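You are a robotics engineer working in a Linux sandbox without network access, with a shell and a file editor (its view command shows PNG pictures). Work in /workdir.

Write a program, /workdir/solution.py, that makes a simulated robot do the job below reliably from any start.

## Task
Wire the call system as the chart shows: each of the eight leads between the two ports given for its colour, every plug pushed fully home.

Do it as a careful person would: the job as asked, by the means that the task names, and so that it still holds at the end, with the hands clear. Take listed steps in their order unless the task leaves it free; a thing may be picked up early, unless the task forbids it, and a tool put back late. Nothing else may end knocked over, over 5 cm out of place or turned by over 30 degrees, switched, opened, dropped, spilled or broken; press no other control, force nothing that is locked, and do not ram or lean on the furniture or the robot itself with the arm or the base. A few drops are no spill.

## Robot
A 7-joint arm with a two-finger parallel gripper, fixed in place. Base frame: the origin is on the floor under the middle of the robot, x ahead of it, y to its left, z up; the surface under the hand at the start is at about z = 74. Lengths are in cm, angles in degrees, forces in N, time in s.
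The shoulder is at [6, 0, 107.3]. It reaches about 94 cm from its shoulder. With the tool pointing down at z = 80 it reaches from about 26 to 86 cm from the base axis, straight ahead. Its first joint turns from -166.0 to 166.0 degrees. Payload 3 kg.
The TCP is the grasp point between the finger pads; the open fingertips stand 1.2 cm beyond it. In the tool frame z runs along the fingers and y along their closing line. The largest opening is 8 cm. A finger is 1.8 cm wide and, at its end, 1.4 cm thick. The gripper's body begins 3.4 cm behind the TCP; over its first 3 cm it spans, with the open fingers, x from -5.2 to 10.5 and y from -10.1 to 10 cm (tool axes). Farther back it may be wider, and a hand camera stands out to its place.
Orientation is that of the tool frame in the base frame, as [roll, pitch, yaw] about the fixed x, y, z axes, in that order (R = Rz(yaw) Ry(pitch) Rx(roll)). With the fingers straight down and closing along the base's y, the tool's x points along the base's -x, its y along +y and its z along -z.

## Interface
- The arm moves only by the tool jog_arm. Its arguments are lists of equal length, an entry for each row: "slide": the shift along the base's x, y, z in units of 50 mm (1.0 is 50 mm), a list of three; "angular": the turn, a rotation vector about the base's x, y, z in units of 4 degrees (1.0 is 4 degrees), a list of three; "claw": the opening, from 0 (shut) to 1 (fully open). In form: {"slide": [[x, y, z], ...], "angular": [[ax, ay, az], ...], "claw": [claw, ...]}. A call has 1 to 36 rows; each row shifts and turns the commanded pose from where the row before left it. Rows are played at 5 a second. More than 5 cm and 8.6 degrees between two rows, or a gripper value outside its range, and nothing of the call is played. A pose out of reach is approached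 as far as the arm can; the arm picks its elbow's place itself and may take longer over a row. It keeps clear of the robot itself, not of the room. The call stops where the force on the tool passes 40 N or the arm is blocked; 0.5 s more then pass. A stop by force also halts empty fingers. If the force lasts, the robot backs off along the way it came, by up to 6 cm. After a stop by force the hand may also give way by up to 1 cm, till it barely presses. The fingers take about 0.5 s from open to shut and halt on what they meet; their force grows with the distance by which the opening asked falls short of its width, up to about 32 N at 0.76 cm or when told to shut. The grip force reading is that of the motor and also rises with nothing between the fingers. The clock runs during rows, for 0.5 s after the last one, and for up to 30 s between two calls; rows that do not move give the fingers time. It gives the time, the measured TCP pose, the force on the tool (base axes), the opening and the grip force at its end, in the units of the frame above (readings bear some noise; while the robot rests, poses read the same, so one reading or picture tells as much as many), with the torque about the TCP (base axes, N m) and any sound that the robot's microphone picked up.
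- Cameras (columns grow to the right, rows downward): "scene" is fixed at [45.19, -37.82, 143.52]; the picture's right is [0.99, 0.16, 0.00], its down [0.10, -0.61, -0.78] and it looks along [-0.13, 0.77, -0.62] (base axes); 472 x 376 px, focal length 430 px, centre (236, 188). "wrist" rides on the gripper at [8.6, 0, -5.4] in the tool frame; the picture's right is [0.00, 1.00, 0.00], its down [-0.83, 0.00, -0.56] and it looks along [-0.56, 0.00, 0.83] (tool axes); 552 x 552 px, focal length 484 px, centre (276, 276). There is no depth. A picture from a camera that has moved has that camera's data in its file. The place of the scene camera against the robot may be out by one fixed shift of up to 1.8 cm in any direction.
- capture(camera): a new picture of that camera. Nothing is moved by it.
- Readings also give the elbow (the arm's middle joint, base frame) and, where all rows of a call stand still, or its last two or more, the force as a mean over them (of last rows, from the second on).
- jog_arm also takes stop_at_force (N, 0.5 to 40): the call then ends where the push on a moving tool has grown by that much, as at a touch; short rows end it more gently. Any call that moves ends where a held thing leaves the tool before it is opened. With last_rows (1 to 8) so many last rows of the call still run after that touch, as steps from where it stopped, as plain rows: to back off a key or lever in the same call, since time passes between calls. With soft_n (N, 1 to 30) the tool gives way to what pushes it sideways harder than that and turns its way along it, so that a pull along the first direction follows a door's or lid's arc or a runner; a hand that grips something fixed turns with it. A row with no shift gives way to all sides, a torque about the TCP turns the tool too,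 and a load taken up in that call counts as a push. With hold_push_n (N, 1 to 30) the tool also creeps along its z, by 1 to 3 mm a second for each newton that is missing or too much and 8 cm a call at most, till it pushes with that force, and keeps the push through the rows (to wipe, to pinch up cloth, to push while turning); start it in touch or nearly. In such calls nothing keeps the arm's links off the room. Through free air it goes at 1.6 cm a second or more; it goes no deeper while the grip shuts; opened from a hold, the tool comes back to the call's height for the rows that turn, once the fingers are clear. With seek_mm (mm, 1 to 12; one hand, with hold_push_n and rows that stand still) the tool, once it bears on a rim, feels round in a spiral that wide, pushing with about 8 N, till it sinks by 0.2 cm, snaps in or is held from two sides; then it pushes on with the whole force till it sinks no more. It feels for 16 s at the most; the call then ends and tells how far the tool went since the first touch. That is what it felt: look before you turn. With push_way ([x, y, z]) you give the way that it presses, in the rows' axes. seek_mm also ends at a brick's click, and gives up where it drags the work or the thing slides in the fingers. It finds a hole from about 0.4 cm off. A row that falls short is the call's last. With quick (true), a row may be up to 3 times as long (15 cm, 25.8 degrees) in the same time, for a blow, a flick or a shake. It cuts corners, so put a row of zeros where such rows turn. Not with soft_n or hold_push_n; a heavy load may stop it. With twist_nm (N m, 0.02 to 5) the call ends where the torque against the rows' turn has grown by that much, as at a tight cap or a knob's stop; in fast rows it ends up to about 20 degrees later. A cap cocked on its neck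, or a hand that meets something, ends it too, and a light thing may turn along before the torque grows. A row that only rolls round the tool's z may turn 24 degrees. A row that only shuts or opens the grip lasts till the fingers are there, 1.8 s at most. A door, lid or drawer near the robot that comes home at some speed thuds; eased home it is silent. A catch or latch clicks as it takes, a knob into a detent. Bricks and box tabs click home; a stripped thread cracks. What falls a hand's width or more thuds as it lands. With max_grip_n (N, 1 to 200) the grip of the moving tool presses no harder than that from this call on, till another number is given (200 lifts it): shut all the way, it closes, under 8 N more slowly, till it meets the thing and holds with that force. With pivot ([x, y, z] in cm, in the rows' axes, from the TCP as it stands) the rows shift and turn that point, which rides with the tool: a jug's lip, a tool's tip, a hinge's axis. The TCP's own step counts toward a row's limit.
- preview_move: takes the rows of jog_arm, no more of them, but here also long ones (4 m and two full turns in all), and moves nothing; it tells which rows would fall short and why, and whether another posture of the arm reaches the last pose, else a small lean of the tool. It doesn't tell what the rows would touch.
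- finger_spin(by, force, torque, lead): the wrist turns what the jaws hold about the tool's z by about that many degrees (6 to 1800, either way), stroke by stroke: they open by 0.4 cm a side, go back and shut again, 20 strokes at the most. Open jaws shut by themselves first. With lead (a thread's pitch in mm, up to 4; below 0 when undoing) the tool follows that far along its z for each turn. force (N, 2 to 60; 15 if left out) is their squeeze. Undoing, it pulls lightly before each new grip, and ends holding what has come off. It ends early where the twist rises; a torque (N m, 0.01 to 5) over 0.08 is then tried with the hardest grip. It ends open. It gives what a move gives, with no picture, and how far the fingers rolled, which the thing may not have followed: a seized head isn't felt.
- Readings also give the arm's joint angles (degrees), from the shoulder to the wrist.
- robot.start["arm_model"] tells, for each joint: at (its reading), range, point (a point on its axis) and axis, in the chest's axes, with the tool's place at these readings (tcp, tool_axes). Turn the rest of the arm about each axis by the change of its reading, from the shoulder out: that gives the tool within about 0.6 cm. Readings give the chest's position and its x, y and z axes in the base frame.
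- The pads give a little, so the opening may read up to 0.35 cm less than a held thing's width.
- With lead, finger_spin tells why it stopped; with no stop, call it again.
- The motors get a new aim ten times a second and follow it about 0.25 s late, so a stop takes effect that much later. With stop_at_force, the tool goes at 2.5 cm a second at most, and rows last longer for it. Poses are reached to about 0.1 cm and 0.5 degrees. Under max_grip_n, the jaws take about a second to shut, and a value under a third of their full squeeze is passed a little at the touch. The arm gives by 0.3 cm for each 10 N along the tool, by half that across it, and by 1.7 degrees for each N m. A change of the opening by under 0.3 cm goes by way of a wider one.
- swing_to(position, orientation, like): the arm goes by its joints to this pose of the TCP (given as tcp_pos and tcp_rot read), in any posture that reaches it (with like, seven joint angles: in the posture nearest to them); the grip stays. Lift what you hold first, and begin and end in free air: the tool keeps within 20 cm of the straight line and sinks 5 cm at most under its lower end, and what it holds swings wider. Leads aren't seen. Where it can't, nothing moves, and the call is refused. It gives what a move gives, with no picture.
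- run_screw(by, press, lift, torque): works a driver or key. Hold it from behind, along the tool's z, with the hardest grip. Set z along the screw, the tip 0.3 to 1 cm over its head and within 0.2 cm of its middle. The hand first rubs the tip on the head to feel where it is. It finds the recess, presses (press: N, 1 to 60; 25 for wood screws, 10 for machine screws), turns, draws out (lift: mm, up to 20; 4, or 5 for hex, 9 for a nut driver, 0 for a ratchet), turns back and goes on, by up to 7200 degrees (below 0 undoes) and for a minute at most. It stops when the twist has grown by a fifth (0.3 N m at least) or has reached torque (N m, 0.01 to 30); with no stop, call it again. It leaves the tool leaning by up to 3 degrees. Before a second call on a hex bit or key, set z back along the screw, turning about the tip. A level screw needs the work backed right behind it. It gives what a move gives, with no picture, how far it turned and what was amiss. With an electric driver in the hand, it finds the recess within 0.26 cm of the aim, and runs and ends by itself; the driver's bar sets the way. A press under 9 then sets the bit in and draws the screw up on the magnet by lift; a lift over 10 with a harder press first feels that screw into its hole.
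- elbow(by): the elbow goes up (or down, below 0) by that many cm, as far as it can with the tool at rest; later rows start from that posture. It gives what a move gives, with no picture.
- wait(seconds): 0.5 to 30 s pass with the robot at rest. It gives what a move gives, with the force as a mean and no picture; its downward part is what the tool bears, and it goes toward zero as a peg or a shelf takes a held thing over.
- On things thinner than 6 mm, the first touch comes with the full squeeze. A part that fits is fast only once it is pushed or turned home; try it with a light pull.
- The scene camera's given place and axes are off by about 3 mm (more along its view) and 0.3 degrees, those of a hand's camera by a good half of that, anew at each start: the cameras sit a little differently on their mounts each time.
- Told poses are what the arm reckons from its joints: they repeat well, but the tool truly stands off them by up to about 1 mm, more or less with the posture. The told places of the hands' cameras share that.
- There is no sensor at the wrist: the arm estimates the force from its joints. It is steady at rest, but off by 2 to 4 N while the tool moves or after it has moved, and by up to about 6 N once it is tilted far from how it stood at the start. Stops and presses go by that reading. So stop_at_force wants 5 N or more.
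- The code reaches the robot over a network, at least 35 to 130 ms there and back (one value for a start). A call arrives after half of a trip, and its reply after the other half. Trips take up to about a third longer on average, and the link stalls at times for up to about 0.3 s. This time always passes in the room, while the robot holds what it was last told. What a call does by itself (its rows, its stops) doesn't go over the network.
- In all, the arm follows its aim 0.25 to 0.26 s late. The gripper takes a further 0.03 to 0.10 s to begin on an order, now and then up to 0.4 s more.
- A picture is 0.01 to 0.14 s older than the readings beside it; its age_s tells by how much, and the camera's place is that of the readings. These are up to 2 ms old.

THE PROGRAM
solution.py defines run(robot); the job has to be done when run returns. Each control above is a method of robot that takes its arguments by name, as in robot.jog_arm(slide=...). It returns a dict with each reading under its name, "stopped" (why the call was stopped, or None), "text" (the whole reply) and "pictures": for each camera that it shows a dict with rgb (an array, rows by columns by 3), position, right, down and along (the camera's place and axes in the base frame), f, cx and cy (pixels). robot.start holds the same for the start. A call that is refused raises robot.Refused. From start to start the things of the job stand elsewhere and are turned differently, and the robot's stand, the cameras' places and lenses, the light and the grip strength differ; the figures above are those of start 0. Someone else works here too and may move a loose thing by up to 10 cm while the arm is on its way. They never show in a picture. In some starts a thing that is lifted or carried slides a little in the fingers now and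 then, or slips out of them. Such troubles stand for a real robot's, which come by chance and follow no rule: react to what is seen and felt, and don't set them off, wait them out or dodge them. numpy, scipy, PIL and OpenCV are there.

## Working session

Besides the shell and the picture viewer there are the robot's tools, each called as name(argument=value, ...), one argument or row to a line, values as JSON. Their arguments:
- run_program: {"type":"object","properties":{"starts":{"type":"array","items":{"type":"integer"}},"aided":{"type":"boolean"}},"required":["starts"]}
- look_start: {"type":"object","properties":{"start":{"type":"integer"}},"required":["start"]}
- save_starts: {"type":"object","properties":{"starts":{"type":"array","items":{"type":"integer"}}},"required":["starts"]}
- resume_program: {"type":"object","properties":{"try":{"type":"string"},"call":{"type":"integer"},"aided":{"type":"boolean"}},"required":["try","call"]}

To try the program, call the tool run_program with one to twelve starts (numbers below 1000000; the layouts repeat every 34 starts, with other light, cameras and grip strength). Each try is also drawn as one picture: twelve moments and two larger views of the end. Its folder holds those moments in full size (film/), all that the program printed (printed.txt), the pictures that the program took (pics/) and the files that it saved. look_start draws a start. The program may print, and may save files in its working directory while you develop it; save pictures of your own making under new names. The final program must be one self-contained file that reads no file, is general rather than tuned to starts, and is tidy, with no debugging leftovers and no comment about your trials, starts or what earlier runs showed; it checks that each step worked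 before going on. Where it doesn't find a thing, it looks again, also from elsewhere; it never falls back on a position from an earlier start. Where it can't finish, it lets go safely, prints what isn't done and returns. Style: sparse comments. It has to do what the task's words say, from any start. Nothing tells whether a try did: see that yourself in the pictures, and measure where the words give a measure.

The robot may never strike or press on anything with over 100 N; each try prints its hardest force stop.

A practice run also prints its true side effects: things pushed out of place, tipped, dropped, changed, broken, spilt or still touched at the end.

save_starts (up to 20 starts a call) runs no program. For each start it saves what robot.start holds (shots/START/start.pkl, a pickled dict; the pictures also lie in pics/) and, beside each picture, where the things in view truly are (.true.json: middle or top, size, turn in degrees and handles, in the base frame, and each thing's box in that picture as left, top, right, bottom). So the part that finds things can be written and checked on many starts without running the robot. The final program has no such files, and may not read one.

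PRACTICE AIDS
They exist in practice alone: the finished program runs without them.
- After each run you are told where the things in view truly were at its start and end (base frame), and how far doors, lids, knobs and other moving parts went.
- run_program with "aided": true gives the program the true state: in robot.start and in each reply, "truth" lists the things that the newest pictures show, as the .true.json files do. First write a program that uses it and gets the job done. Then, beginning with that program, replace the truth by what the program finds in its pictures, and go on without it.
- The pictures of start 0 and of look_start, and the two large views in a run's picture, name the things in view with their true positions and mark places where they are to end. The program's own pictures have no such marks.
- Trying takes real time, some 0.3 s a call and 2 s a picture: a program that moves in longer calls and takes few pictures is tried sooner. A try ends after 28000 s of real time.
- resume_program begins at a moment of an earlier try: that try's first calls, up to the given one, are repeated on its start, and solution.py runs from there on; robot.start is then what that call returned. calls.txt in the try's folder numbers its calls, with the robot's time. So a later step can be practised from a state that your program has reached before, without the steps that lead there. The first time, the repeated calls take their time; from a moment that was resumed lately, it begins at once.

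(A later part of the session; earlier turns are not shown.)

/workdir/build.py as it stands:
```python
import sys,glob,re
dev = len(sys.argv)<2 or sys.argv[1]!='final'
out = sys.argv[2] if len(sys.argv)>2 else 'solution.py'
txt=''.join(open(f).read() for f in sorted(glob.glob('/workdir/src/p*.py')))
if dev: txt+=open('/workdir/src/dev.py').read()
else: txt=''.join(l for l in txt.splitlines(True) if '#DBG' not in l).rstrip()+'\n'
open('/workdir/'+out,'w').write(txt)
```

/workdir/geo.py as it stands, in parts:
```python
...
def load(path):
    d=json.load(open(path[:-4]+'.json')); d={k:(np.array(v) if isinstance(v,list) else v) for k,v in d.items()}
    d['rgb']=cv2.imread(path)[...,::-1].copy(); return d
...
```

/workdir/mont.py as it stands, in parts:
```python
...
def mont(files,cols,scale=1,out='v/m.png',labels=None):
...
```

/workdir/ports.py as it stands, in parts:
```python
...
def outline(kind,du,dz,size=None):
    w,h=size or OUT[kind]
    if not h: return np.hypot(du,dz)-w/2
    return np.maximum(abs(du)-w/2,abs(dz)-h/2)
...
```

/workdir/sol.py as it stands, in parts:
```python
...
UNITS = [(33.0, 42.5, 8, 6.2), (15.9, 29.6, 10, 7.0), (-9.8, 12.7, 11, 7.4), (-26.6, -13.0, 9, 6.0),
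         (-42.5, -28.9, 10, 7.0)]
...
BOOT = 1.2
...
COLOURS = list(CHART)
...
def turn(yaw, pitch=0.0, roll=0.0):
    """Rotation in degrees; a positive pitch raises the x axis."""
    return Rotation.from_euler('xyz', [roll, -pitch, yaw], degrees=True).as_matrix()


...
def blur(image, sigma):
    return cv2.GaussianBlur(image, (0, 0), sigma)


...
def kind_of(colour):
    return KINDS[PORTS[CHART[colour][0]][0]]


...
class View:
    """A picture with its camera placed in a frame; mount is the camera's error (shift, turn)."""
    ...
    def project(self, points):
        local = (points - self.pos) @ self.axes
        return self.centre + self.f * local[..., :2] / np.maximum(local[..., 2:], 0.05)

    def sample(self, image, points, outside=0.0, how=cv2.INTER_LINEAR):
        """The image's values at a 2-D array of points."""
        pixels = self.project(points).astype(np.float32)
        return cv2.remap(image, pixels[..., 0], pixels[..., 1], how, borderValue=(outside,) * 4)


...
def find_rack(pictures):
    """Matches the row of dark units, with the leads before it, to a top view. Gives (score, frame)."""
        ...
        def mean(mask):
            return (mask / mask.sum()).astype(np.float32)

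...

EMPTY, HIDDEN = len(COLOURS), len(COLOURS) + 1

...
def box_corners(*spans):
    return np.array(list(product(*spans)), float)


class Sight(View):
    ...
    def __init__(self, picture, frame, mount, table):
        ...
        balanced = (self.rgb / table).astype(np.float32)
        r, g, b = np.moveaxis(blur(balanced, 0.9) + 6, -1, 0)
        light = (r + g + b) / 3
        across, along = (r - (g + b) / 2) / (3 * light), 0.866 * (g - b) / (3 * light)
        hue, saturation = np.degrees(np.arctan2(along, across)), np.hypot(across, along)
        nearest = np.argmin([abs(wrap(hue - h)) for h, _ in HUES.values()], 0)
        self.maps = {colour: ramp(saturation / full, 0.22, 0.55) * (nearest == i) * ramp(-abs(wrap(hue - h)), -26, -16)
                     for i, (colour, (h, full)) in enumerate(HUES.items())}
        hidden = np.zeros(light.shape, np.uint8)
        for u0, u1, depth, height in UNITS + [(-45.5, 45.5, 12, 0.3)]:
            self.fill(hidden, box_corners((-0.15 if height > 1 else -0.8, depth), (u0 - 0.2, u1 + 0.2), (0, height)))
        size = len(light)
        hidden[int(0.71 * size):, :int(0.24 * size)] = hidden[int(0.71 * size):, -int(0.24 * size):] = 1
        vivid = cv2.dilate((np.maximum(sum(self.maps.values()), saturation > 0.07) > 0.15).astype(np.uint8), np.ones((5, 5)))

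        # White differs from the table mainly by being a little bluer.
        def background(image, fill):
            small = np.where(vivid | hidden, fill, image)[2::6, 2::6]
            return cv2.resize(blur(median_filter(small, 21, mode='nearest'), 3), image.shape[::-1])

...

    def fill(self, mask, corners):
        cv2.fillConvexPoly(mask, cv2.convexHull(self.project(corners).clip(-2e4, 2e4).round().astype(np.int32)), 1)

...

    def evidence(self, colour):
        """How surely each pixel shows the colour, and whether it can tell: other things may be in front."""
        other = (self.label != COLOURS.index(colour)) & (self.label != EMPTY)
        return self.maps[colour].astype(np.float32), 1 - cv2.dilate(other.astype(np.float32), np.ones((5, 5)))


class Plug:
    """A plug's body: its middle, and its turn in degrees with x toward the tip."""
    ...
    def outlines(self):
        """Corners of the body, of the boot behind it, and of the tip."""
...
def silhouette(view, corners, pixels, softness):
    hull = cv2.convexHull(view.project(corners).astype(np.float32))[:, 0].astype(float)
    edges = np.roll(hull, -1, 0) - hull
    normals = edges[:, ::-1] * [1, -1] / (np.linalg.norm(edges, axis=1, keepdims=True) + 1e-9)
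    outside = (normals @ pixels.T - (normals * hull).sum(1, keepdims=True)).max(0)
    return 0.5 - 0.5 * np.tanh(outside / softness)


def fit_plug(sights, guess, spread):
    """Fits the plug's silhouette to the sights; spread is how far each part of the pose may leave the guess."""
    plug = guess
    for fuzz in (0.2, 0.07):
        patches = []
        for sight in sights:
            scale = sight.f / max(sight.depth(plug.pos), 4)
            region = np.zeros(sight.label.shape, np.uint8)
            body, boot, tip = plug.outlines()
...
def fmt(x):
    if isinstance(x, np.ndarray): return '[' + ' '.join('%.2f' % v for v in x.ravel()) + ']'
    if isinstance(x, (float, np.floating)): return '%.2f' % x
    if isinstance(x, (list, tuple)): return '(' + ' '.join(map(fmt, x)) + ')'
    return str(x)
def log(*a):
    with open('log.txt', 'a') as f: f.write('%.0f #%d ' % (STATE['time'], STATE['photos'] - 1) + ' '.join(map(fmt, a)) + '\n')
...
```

View /workdir/v/a.png

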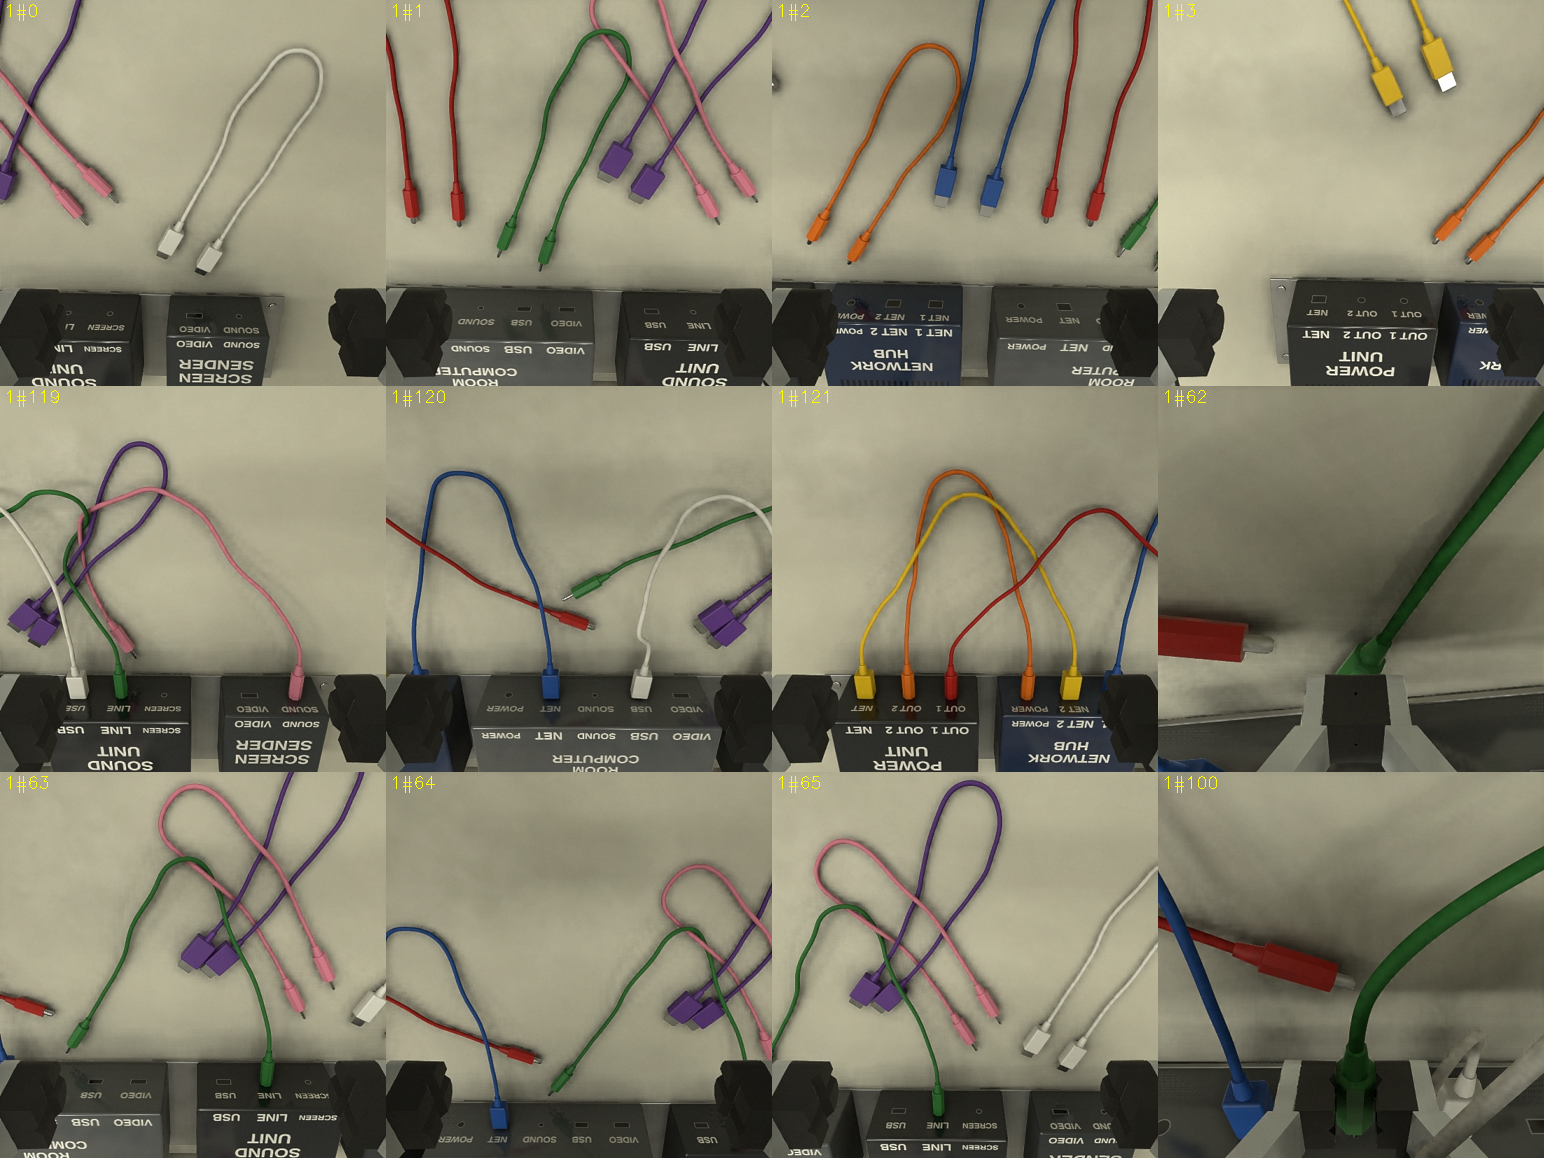

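```bash
cd /workdir && cp -r src src_v1 && python3 - <<'EOF'
import re
s=open('src/p2_see.py').read()
a=s.index('def fit_plug'); 
new='''def fit_plug(sights, guess, spread, twin=None):
    """Fits the plug's silhouette to the sights; spread is how far each part of the pose may leave the guess."""
    plug = guess
    for fuzz in (0.2, 0.07):
        patches = []
        for sight in sights:
            scale = sight.f / max(sight.depth(plug.pos), 4)
            body, boot, tip = plug.outlines()
            region = sight.cover([np.r_[body, boot]], int(scale * (0.25 + 2 * fuzz)))
            stride = max(1, int(scale * fuzz))
            rows, cols = (i * stride for i in np.nonzero(region[::stride, ::stride]))
            shown, known = sight.evidence(plug.colour)
            pixels, weight = np.stack([cols, rows], -1).astype(float), known[rows, cols]
            shown = blur(shown, 0.7 * scale * fuzz)[rows, cols]
            if plug.colour == 'white':
                weight = weight * (1 - silhouette(sight, tip, pixels, 1) * (1 - silhouette(sight, body, pixels, 1)))
            if twin:
                weight = weight * (1 - sight.cover(twin.outlines()[:2], int(0.12 * scale))[rows, cols] * (shown > 0.3))
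            if len(pixels):
                patches.append((sight, pixels, shown, weight, scale * fuzz, stride / scale))
        if not patches:
            return Plug(plug.colour, plug.pose)

        def models(pose):
            body, boot, _ = Plug(plug.colour, pose).outlines()
            return [np.maximum(silhouette(s, body, px, soft), silhouette(s, boot, px, soft))
                    for s, px, _, _, soft, _ in patches]

        def errors(pose):
            return np.concatenate([(model - shown) * weight * size / 0.07
                                   for model, (_, _, shown, weight, _, size) in zip(models(pose), patches)]
                                  + [(pose - guess.pose) / spread])

        steps = np.array([0.01, 0.01, 0.01, 0.5, 0.5, 1.0])

        def slopes(pose):
            return ((np.array([errors(pose + d) for d in np.diag(steps)]) - errors(pose)) / steps[:, None]).T

        plug = Plug(plug.colour, least_squares(errors, plug.pose, slopes, x_scale=steps, max_nfev=15, ftol=1e-3).x)
    hit = miss = 0
    for model, (_, _, shown, weight, _, size) in zip(models(plug.pose), patches):
        hit += np.sum(model * shown * weight) * size ** 2
        miss += np.sum((model - shown) ** 2 * weight) * size ** 2
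    return Plug(plug.colour, plug.pose, hit / (hit + 3 * miss + 0.2 * len(patches)))


def spot_plugs(sights, colour, xs, ys, heights):
    """Likely places of plugs of a colour within the spans xs and ys, best first."""
    step, (length, width) = 0.2, kind_of(colour)[:2]
    x, y = np.meshgrid(np.arange(xs[0] - 3, xs[1] + 3, step), np.arange(ys[0] - 3, ys[1] + 3, step), indexing='ij')
    grid = np.stack(np.meshgrid(*[np.arange(-15, 16) * step] * 2, indexing='ij'), -1)
    images = [np.dstack([(2 * shown - 1) * known, 1.0 * (s.label != HIDDEN)]).astype(np.float32)
              for s in sights for shown, known in [s.evidence(colour)]]
    best, poses = np.full(x.shape, -9.0), np.zeros(x.shape + (2,))
    for z in heights:
        total = sum(s.sample(image, np.stack([x, y, 0 * x + z], -1)) for s, image in zip(sights, images))
        top = total[..., 0] / np.maximum(total[..., 1], 1)
        for yaw in range(-180, 180, 15) if top.max() > 0.5 else ():
            a, u = np.moveaxis(grid @ turn(yaw)[:2, :2], -1, 0)
            beyond, behind = abs(a) - length / 2, a < 0
            shape = ((1.0, (beyond < -0.1) & (abs(u) < width / 2 - 0.1)),
                     (0.35, behind & (beyond > 0.3) & (beyond < 1.5) & (abs(u) < 0.22)),
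                     (-0.25, ~behind & (beyond > 1.0) & (beyond < 1.6) & (abs(u) < 0.5)))
            for side in (u, -u):
                zones = shape + ((-0.25, (beyond < 0) & (abs(side - width / 2 - 0.6) < 0.25)),
                                 (-0.2, behind & (abs(beyond - 1.0) < 0.4) & (abs(abs(u) - 0.9) < 0.2)))
                score = cv2.filter2D(top, -1, sum(w * zone / zone.sum() for w, zone in zones)) - 0.03 * z
                poses[score > best] = z, yaw
                best = np.maximum(best, score)
    best[(x < xs[0]) | (x > xs[1]) | (y < ys[0]) | (y > ys[1])] = -9
    found = []
    while best.max() > 0.9 and len(found) < 4:
        at = np.unravel_index(best.argmax(), best.shape)
        found.append(Plug(colour, [x[at], y[at], *poses[at], 0, 0], best[at]))
        local = (np.stack([x, y, 0 * x + found[-1].pos[2]], -1) - found[-1].pos) @ found[-1].axes
        best[(abs(local[..., 0]) < 2.2) & (abs(local[..., 1]) < width - 0.25)] = -9
    return found


def trace(sights, plug, length):
    """Follows the cable from a plug's boot. Gives points half a cm apart, and how well each is seen (-1 to 1)."""
    images = []
    for sight in sights:
        own = sight.label == COLOURS.index(plug.colour)
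        depth, gap = (cv2.distanceTransform(m.astype(np.uint8), cv2.DIST_L2, 5) for m in (own, sight.label == EMPTY))
        images.append(np.dstack([depth + own - gap, sight.label != HIDDEN]).astype(np.float32))
    bends = np.array(list(product(np.arange(-32, 33, 8), np.arange(-16, 17, 8))), float)
    paths = np.r_[plug.at(-plug.kind.length / 2 - BOOT), 1][None, None]
    headings, scores = np.array([[plug.yaw + 180, -plug.pitch]]), np.zeros(1)
    for _ in range(int(2 * length)):
        headings = headings[:, None] + bends
        yaw, pitch = np.radians(np.moveaxis(headings, -1, 0))
        points = paths[:, -1:, :3] + 0.5 * np.stack([np.cos(yaw) * np.cos(pitch), np.sin(yaw) * np.cos(pitch), np.sin(pitch)], -1)
        headings[points[..., 2] < 0.2, 1] = 0
        points[..., 2] = np.maximum(points[..., 2], 0.2)
        values = [(np.clip(found[..., 0] * s.depth(points) / s.f / 0.2, -1, 1), found[..., 1])
                  for s, image in zip(sights, images) for found in [s.sample(image, points)]]
        total, views = np.sum(values, 0)
        seen = total / np.maximum(views, min(2, len(sights)))
        scores = (scores[:, None] + seen - (bends ** 2).sum(1) / 40 ** 2 - 0.02 * points[..., 2]).ravel()
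        order = np.argsort(-scores)[:1500]
        states = np.c_[points.reshape(-1, 3)[order] / 0.12, headings.reshape(-1, 2)[order] / 12].round()
        keep = order[np.sort(np.unique(states, axis=0, return_index=True)[1])[:150]]
        paths = np.concatenate([paths[keep // len(bends)], np.dstack([points, seen]).reshape(-1, 1, 4)[keep]], 1)
        headings, scores = headings.reshape(-1, 2)[keep], scores[keep]
    return paths[0, :, :3], paths[0, :, 3]


def find_plugs(sights, colour, xs, ys, heights):
    """The plugs of a colour within the spans xs and ys, best first."""
    spread = np.array([1, 1, 0.3, 30, 8, 8] if len(sights) > 1 else [1, 1, 0.1, 30, 3, 5])

    def settle(spot, twin=None):
        best = None
        for yaw, roll in ((0, 0), (180, 0), (0, 90))[:2 + bool(spot.kind.outline[1] and len(sights) > 1)]:
            plug = fit_plug(sights, Plug(colour, spot.pose + [0, 0, 0, yaw, 0, roll]), spread, twin)
            sunk = max(plug.kind.height / 2 - 0.2 - plug.pos[2], 0)
            plug.quality += 0.15 * (trace(sights, plug, 2.5)[1][1:].mean() - 0.8) - roll / 3000 - 0.3 * sunk
            best = plug if best is None or plug.quality > best.quality else best
            if best.quality > 0.74:
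                break
        return best

    spots = spot_plugs(sights, colour, xs, ys, heights)
    plugs = []
    for i, spot in enumerate(spots):
        twins = [p for p in plugs + spots[i + 1:2] if np.linalg.norm(p.pos - spot.pos) < spot.kind.width + 2]
        plug = settle(spot, twins[0] if twins else None)
        if plug.quality > 0.45 and all(np.linalg.norm(plug.pos - p.pos) > 0.8 * plug.kind.height for p in plugs):
            plugs.append(plug)
    return sorted(plugs, key=lambda p: -p.quality)[:2]


def clutter(sights, middle, plugs):
    """Balls that fill the leads round a place, these plugs left out: rows of x, y, z, radius and colour."""
    step = 0.125
    flat = np.arange(-6.5, 6.5, step)
    points = np.stack(np.meshgrid(middle[0] + flat, middle[1] + flat, np.arange(0.2, 6, step), indexing='ij'), -1)
    points = points.reshape(-1, 3)
    points = points[points[:, 0] < 0]
    labels, radii = np.zeros((0, len(points)), np.uint8), np.zeros((0, len(points)))
    for sight in sights:
        label = sight.without(plugs)
        label[(cv2.dilate((label == WHITE).astype(np.uint8), np.ones((5, 5))) > 0) & (label == EMPTY)] = WHITE
        label = np.pad(label, 1, constant_values=HIDDEN)
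        inside = sum(cv2.distanceTransform((label == i).astype(np.uint8), cv2.DIST_L2, 5) for i in range(EMPTY))
        cols, rows = (sight.project(points) + 1.5).clip(0, len(label) - 1).astype(int).T
        labels = np.r_[labels, [label[rows, cols]]]
        radii = np.r_[radii, [inside[rows, cols] * sight.depth(points) / sight.f]]
        keep = labels[-1] != EMPTY
        points, labels, radii = points[keep], labels[:, keep], radii[:, keep]
    balls = []
    for i in range(EMPTY):
        radius = np.where(labels == i, radii, 9).min(0)
        keep = ((labels == i).sum(0) >= 2) & (radius > 0.11)
        balls.append(np.c_[points[keep], np.minimum(radius[keep], 0.55), np.full(keep.sum(), i)])
    return np.concatenate(balls)


'''
s=s[:a]+new
a=s.index('    def fill(self'); b=s.index('    def evidence')
s=s[:a]+'''    def cover(self, parts, margin=0):
        """The pixels of these convex parts, each given by its corners."""
        mask = np.zeros(self.rgb.shape[:2], np.uint8)
        for corners in parts:
            if self.depth(corners).max() > 1:
                cv2.fillConvexPoly(mask, cv2.convexHull(self.project(corners).clip(-2e4, 2e4).round().astype(np.int32)), 1)
        return cv2.dilate(mask, np.ones((2 * margin + 1,) * 2))

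    def without(self, plugs):
        """The labels with these plugs marked as something in the way."""
        label = self.label.copy()
        for plug in plugs:
            body, boot, tip = plug.outlines()
            label[(self.cover([np.r_[body, tip], boot], 4) > 0) & (label == COLOURS.index(plug.colour))] = HIDDEN
            label[(self.cover([tip], 4) > 0) & (label == WHITE)] = HIDDEN
        return label

'''+s[b:]
s=s.replace('''        hidden = np.zeros(light.shape, np.uint8)
        for u0, u1, depth, height in UNITS + [(-45.5, 45.5, 12, 0.3)]:
            self.fill(hidden, box_corners((-0.15 if height > 1 else -0.8, depth), (u0 - 0.2, u1 + 0.2), (0, height)))
''','''        hidden = self.cover([box_corners((-0.15 if height > 1 else -0.8, depth), (u0 - 0.2, u1 + 0.2), (0, height))
                             for u0, u1, depth, height in UNITS + [(-45.5, 45.5, 12, 0.3)]])
''')
s=s.replace("EMPTY, HIDDEN = len(COLOURS), len(COLOURS) + 1","WHITE, EMPTY, HIDDEN = COLOURS.index('white'), len(COLOURS), len(COLOURS) + 1")
open('src/p2_see.py','w').write(s)
EOF
python3 build.py dev sol.py
cat > t10.py <<'EOF'
import sys,time; from sol import *; from lr import *
PAL=[(255,255,255),(180,130,255),(200,0,150),(0,200,0),(0,0,255),(255,100,0),(0,140,255),(0,255,255)]
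def show(r,idx,colours,xs=(-34,-1),ys=None,heights=None,k=-1):
    S=[r.sight(i) for i in idx]; im=r.img(idx[k]); s=S[k]
    ys=ys or (s.pos[1]-22,s.pos[1]+22)
    for c in colours:
        t=time.time()
        P=find_plugs(S,c,xs,ys,heights or ([0.6] if len(S)==1 else [0.6,1.2,1.8,2.5,3.2]))
        print(idx,c,'%.1fs'%(time.time()-t),fmt([(p.pose,p.quality) for p in P]))
        for p in P:
            for part in p.outlines()[:2]: cv2.polylines(im,[cv2.convexHull(s.project(part).round().astype(np.int32))],True,(255,255,0))
            line,seen=trace(S,p,9)
            for q,v in zip(s.project(line),seen): cv2.circle(im,tuple(q.round().astype(int)),2,(0,255,0) if v>0.6 else (0,255,255) if v>0 else (0,0,255),-1)
    return im
if __name__=='__main__':
    r=Run('013_start1')
    ims=[show(r,[119],['purple','pink']),show(r,[120],['purple','red','green']),show(r,[63],['purple','pink','green']),show(r,[71,72,73],['purple','pink'],(-20,-5),(10,24)),show(r,[89,90,91],['white'],(-14,-1),(29,41)),show(r,[111,112,113],['pink','purple'],(-11,-1),(16,29))]
    mont(ims,3,0.95,'v/a.png')
EOF
python3 t10.py
```

```text
[119] purple 0.7s (([-5.80 14.87 0.60 -38.21 -0.42 -5.42] 0.90) ([-7.41 13.46 0.57 -46.13 -0.55 3.22] 0.86))
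[119] pink 0.5s (([-4.63 22.71 0.62 27.81 0.05 -1.63] 0.90))
[120] purple 0.3s (([-7.40 13.43 0.58 -45.33 0.26 -0.44] 0.90) ([-5.79 14.86 0.58 -38.17 0.43 -2.03] 0.89))
[120] red 0.4s (([-6.86 -0.63 0.56 66.81 -0.72 5.22] 0.80))
[120] green 0.4s (([-10.51 0.61 0.51 -57.96 -0.78 3.10] 0.71))
[63] purple 0.3s (([-12.19 18.32 0.55 -44.64 -0.46 2.31] 0.90) ([-12.80 16.04 0.54 -37.99 3.54 2.31] 0.86))
[63] pink 0.5s (([-11.39 27.78 0.67 28.93 5.70 -5.62] 0.86) ([-8.07 25.44 0.67 28.94 6.30 -9.78] 0.83))
[63] green 0.3s (([-3.39 3.60 0.59 -33.78 -1.61 1.97] 0.84))
[71, 72, 73] purple 1.2s (([-12.20 18.27 0.55 -44.47 -1.93 0.38] 0.88) ([-12.85 15.98 0.58 -37.33 -2.57 -1.24] 0.84))
[71, 72, 73] pink 1.3s ()
[89, 90, 91] white 2.4s (([-7.44 35.52 0.84 26.56 -0.10 64.13] 0.45))
[111, 112, 113] pink 0.8s (([-4.71 22.74 0.63 30.24 0.83 1.29] 0.77))
[111, 112, 113] purple 0.6s (([-5.83 14.77 0.64 321.24 0.36 -3.52] 0.64))
```

View /workdir/v/a.png

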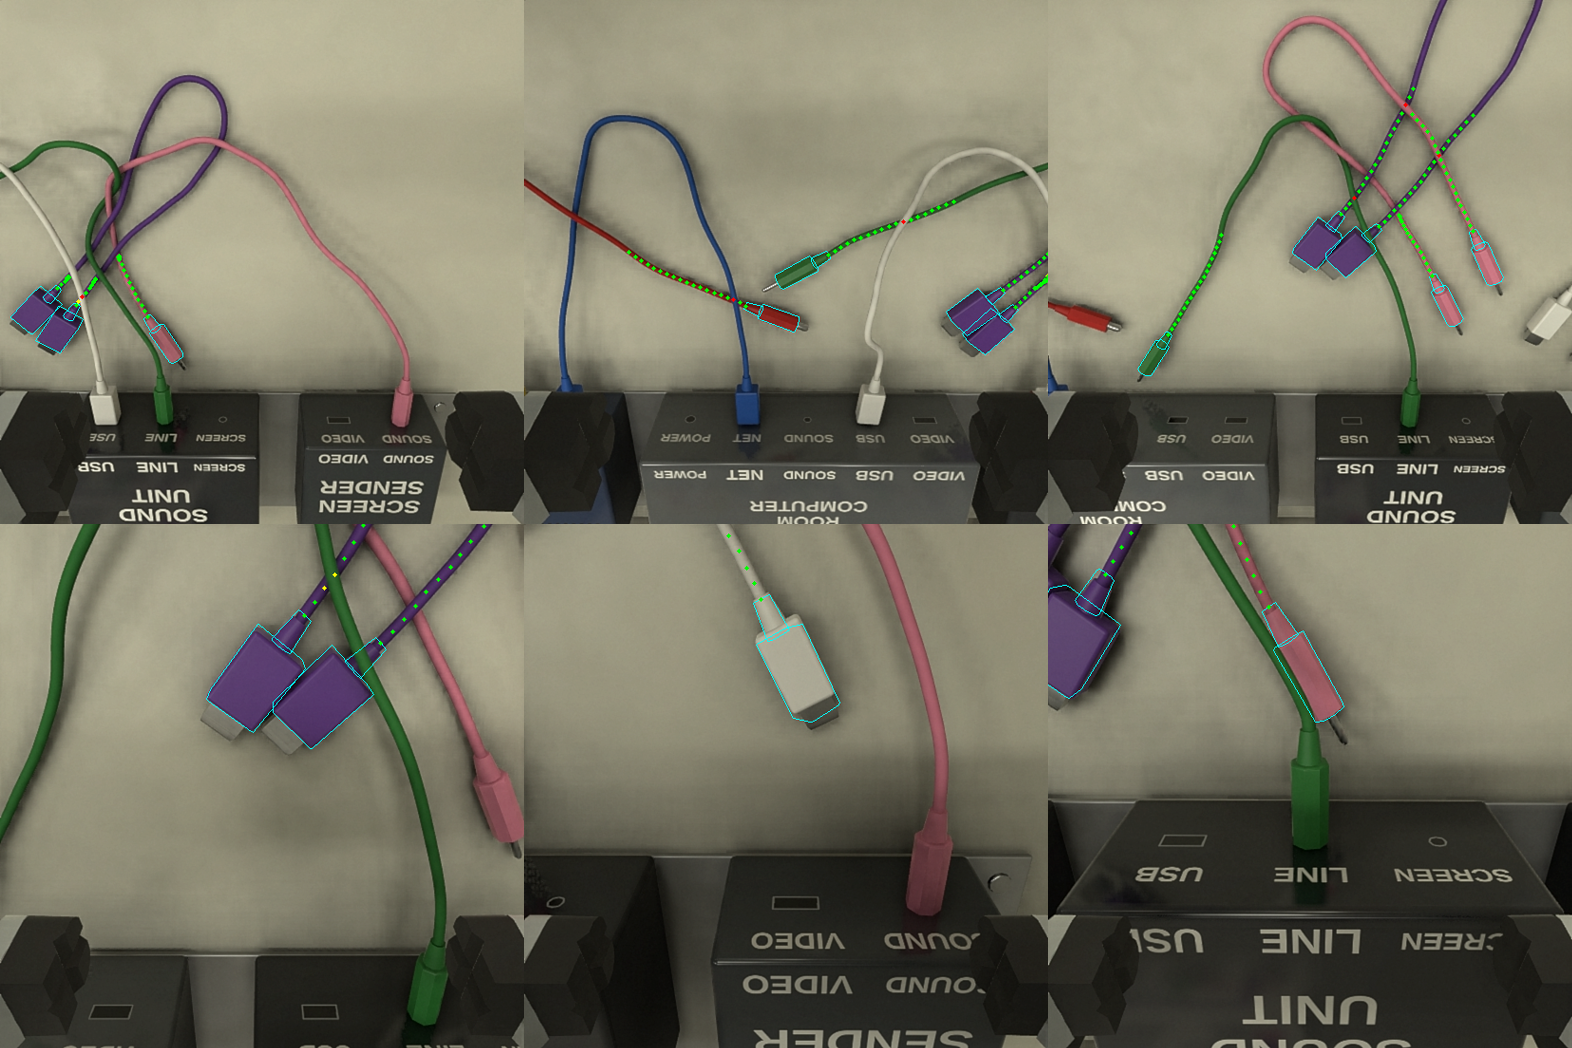

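```bash
cd /workdir && cat > t11.py <<'EOF'
import sys; from sol import *; from lr import *
def rows(r,idx):
    A=[];B=[];C=[];D=[]
    for i in idx:
        s=r.sight(i); A.append(r.img(i)); B.append(cv2.cvtColor((s.maps['white']*255).astype(np.uint8),cv2.COLOR_GRAY2BGR))
        l=np.log(blur(s.rgb.astype(np.float32),1.6)+2); bl=l[...,2]-(l[...,0]+l[...,1])/2; bl-=np.median(bl[:276])
        C.append(cv2.applyColorMap(np.clip(128+bl*1200,0,255).astype(np.uint8),cv2.COLORMAP_JET))
    return A,B,C
r=Run(sys.argv[1]); A,B,C=rows(r,[int(i) for i in sys.argv[2].split(',')])
mont(A+B+C,len(A),0.65,'v/a.png')
EOF
python3 t11.py 013_start1 89,90,91,86
```

```text
(no output)
```

View /workdir/v/a.png

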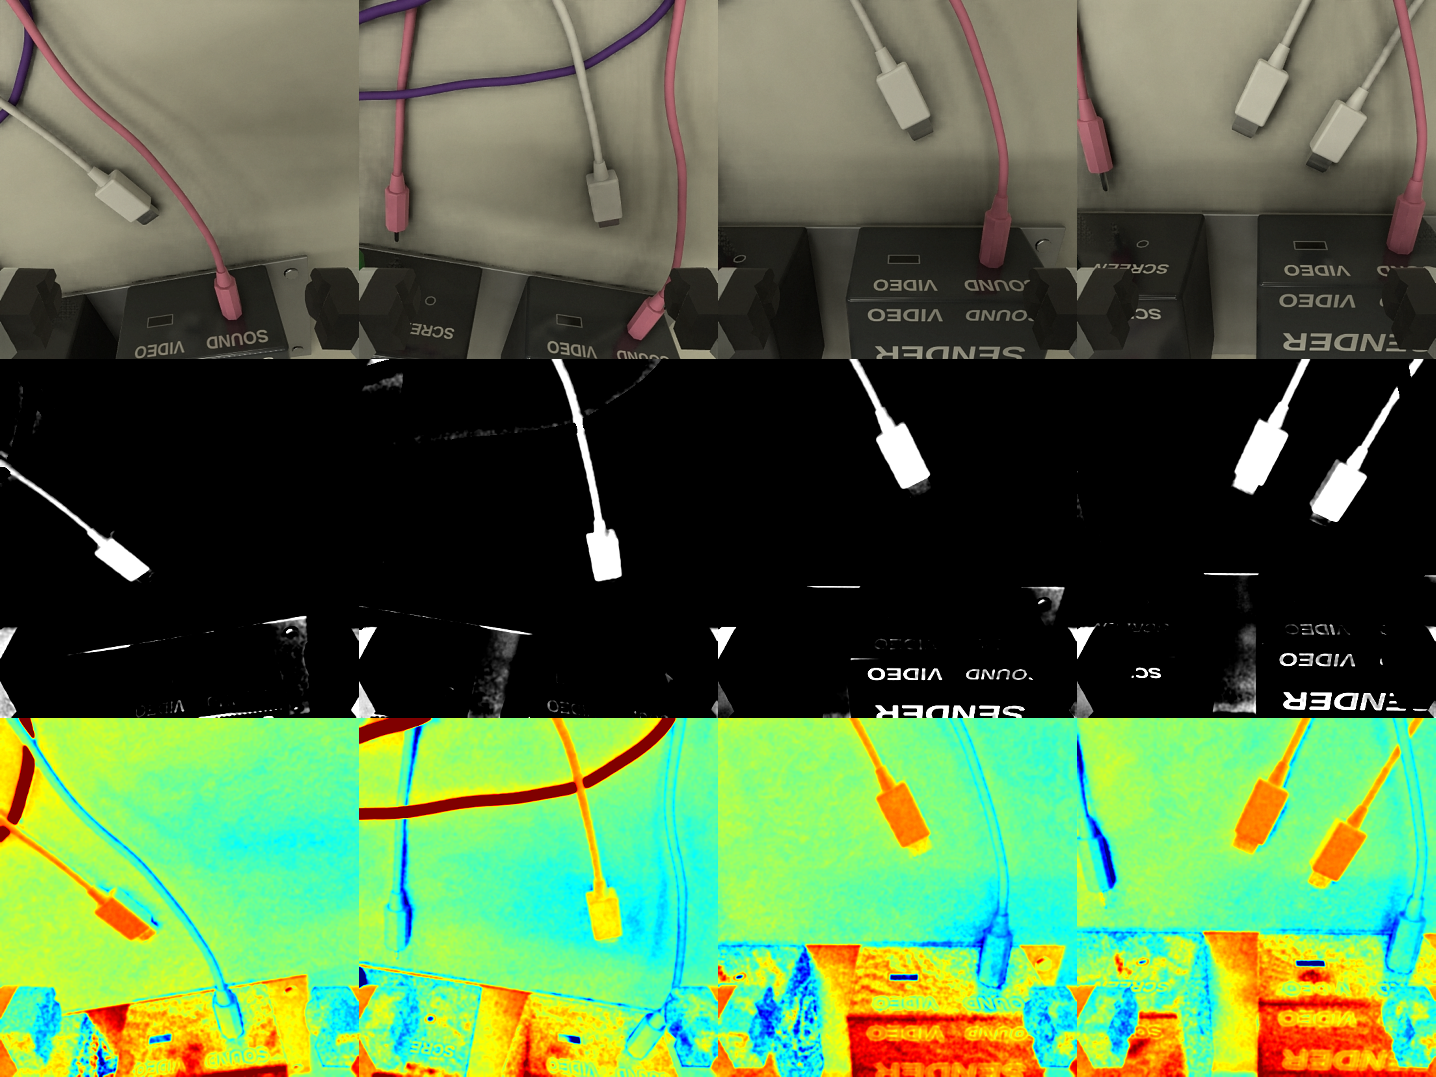

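```bash
cd /workdir && python3 - <<'EOF'
s=open('src/p2_see.py').read()
s=s.replace('''            body, boot, tip = plug.outlines()
            region = sight.cover([np.r_[body, boot]], int(scale * (0.25 + 2 * fuzz)))''','''            region = sight.cover([np.concatenate(plug.outlines()[:2])], int(scale * (0.25 + 2 * fuzz)))''')
s=s.replace('''            if plug.colour == 'white':
                weight = weight * (1 - silhouette(sight, tip, pixels, 1) * (1 - silhouette(sight, body, pixels, 1)))
''','')
s=s.replace('''            body, boot, _ = Plug(plug.colour, pose).outlines()
            return [np.maximum(silhouette(s, body, px, soft), silhouette(s, boot, px, soft))
                    for s, px, _, _, soft, _ in patches]
''','''            body, boot, tip = Plug(plug.colour, pose).outlines()
            for sight, pixels, shown, _, softness, _ in patches:
                whole, rear = (silhouette(sight, part, pixels, softness) for part in (body, boot))
                if plug.colour == 'white':
                    # Its shaded sides take on the table's tint, and its metal tip may pass for white.
                    top, metal = (silhouette(sight, part, pixels, softness) for part in (body[upper], tip))
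                    whole = np.clip(shown, top, np.maximum(whole, metal))
                yield np.maximum(whole, rear)
''')
s=s.replace('''    plug = guess
    for fuzz in (0.2, 0.07):''','''    plug, upper = guess, guess.outlines()[0][:, 2] > guess.pos[2]
    for fuzz in (0.2, 0.07):''')
open('src/p2_see.py','w').write(s)
EOF
python3 build.py dev sol.py
cat > t12.py <<'EOF'
from t10 import *
r=Run('013_start1')
ims=[show(r,[89,90,91],['white'],(-14,-1),(29,41)),show(r,[84,85,86],['white'],(-12,-1),(27,40)),show(r,[115,116,117],['white'],(-24,-15),(25,35)),show(r,[83],['white']),show(r,[88],['white']),show(r,[114],['white'])]
mont(ims,3,0.8,'v/a.png')
EOF
python3 t12.py; ls runs/011_start1/pics | wc -l; cat t9.py | head -40
```

```text
[89, 90, 91] white 1.6s (([-7.69 35.47 0.55 28.24 -5.39 3.33] 0.68))
[84, 85, 86] white 1.5s (([-7.01 32.92 0.48 -25.44 -2.94 -1.68] 0.89) ([-5.06 36.93 0.42 -24.07 -4.77 0.86] 0.84))
[115, 116, 117] white 0.5s (([-19.62 29.76 1.09 89.39 2.88 11.67] 0.87))
[83] white 0.6s (([-7.07 33.01 0.60 -25.36 -0.33 2.03] 0.90) ([-5.09 36.95 0.58 -25.28 -0.96 2.61] 0.88))
[88] white 0.3s (([-7.75 35.39 0.57 29.19 0.43 -0.61] 0.88))
[114] white 0.7s (([-19.42 29.73 0.58 83.03 1.61 -4.63] 0.88))
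40
from sol import *; from lr import *
r=Run('013_start1'); ims=[]
g=lambda x: cv2.cvtColor(x.clip(0,255).astype(np.uint8),cv2.COLOR_GRAY2BGR)
for i in (89,90,91,97,98,99):
    s=r.sight(i); tb=[e for e in r.ev if e[0]=='rig'][-1][2][3]
    J=np.log(blur((s.rgb/tb).astype(np.float32),1.2)+2); b=J[...,2]-(J[...,0]+J[...,1])/2
    ims+=[g(100+b*1500),g(s.light*200-80),g(s.maps['white']*255)]
mont(ims,6,0.58,'v/a.png')
```

View /workdir/v/a.png

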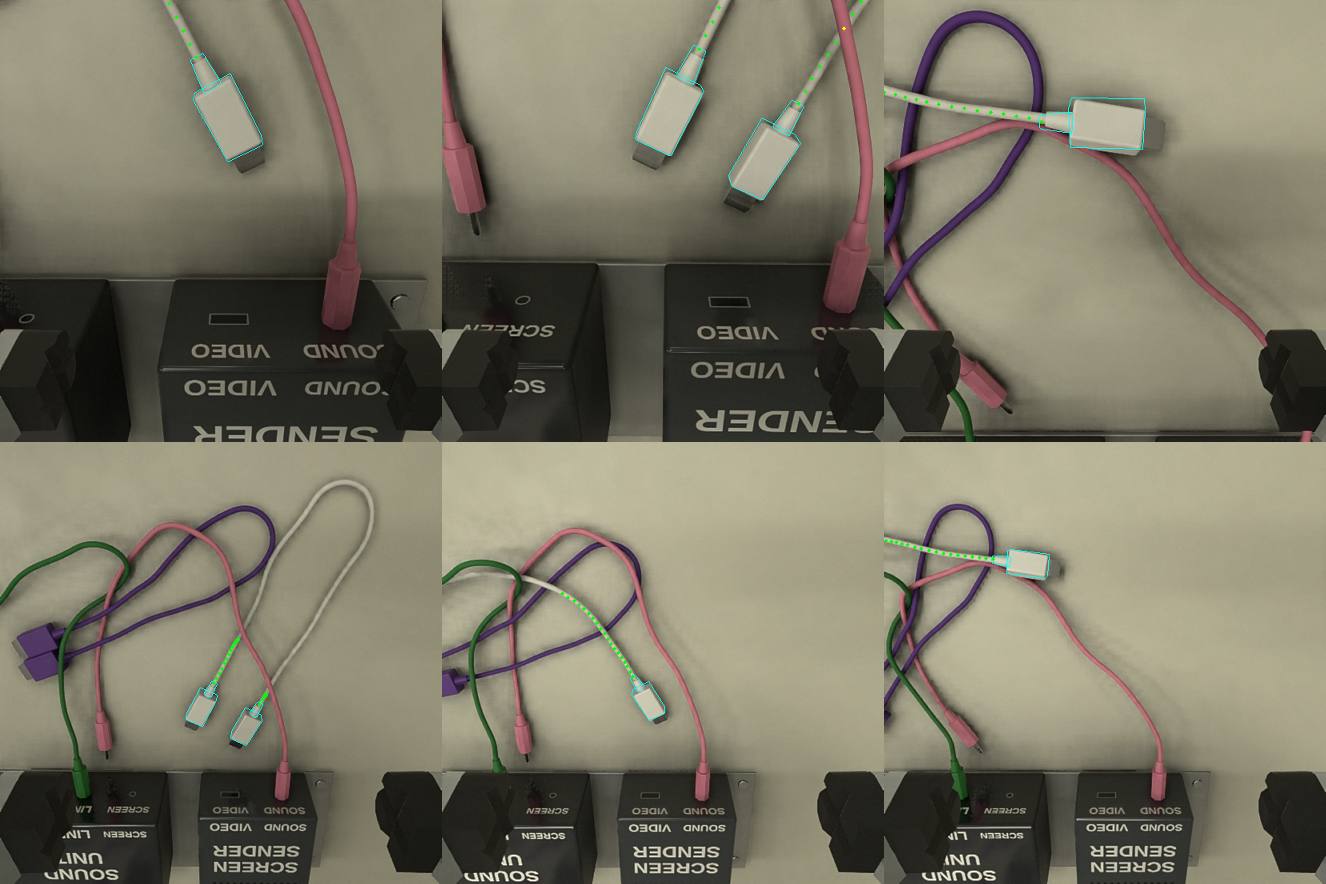

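```bash
cd /workdir && cat > t13.py <<'EOF'
from t10 import *
r=Run('013_start1')
ims=[]
for idx,xs,ys in (([89,90,91],(-14,-1),(29,41)),([115,116,117],(-24,-15),(25,35))):
    S=[r.sight(i) for i in idx]; p=find_plugs(S,'white',xs,ys,[0.6,1.2])[0]
    for i,s in zip(idx,S):
        im=cv2.resize(r.img(i),None,fx=3,fy=3,interpolation=cv2.INTER_CUBIC)
        for part in p.outlines(): cv2.polylines(im,[cv2.convexHull(((s.project(part)+0.5)*3-0.5).round().astype(np.int32))],True,(255,255,0))
        c=(s.project(p.pos)*3).astype(int); ims.append(cv2.getRectSubPix(im,(440,440),(float(c[0]),float(c[1])))); print(r.pic(i).get('age_s'))
mont(ims,3,1,'v/a.png')
EOF
python3 t13.py; sed -n 1,3p runs/013_start1/calls.txt | cut -c1-200
```

```text
0.023
0.044
0.022
0.02
0.015
0.04
1 3.8 s jog_arm
2 6.2 s jog_arm
3 6.2 s capture
```

View /workdir/v/a.png

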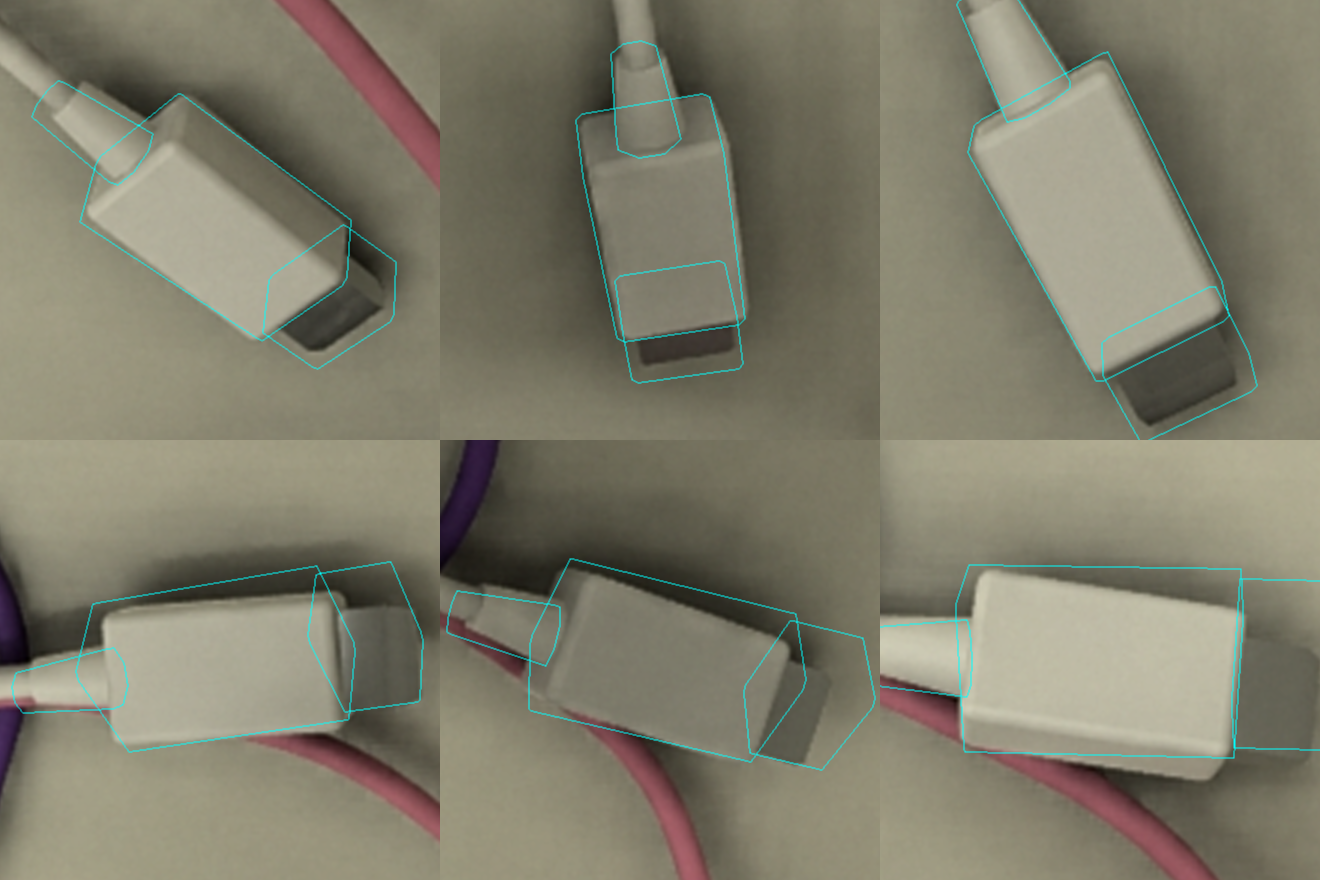

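```bash
cd /workdir && cat > t14.py <<'EOF'
from sol import *; from geo import load; from mont import mont; import glob
ims=[]
for st in (0,1,3,8,10,11,13,15,21,22,25,29):
    p=load(glob.glob('shots/%d/pics/*scene.png'%st)[0]); sc,fr=find_rack([p]); v=View(p,fr)
    x,y=np.meshgrid(np.arange(25,-55,-0.3),np.arange(62,-62,-0.3),indexing='ij')
    im=(v.sample(p['rgb'],np.stack([x,y,0*x],-1))[...,::-1]*1.4).clip(0,255).astype(np.uint8)
    for a in (0,-20,-30,-40): cv2.line(im,(0,int((25-a)/0.3)),(12,int((25-a)/0.3)),(0,255,255),1); cv2.line(im,(200,int((25-a)/0.3)),(212,int((25-a)/0.3)),(0,255,255),1)
    ims.append(im)
mont(ims,4,0.95,'v/a.png',[0,1,3,8,10,11,13,15,21,22,25,29])
EOF
python3 t14.py
```

```text
(no output)
```

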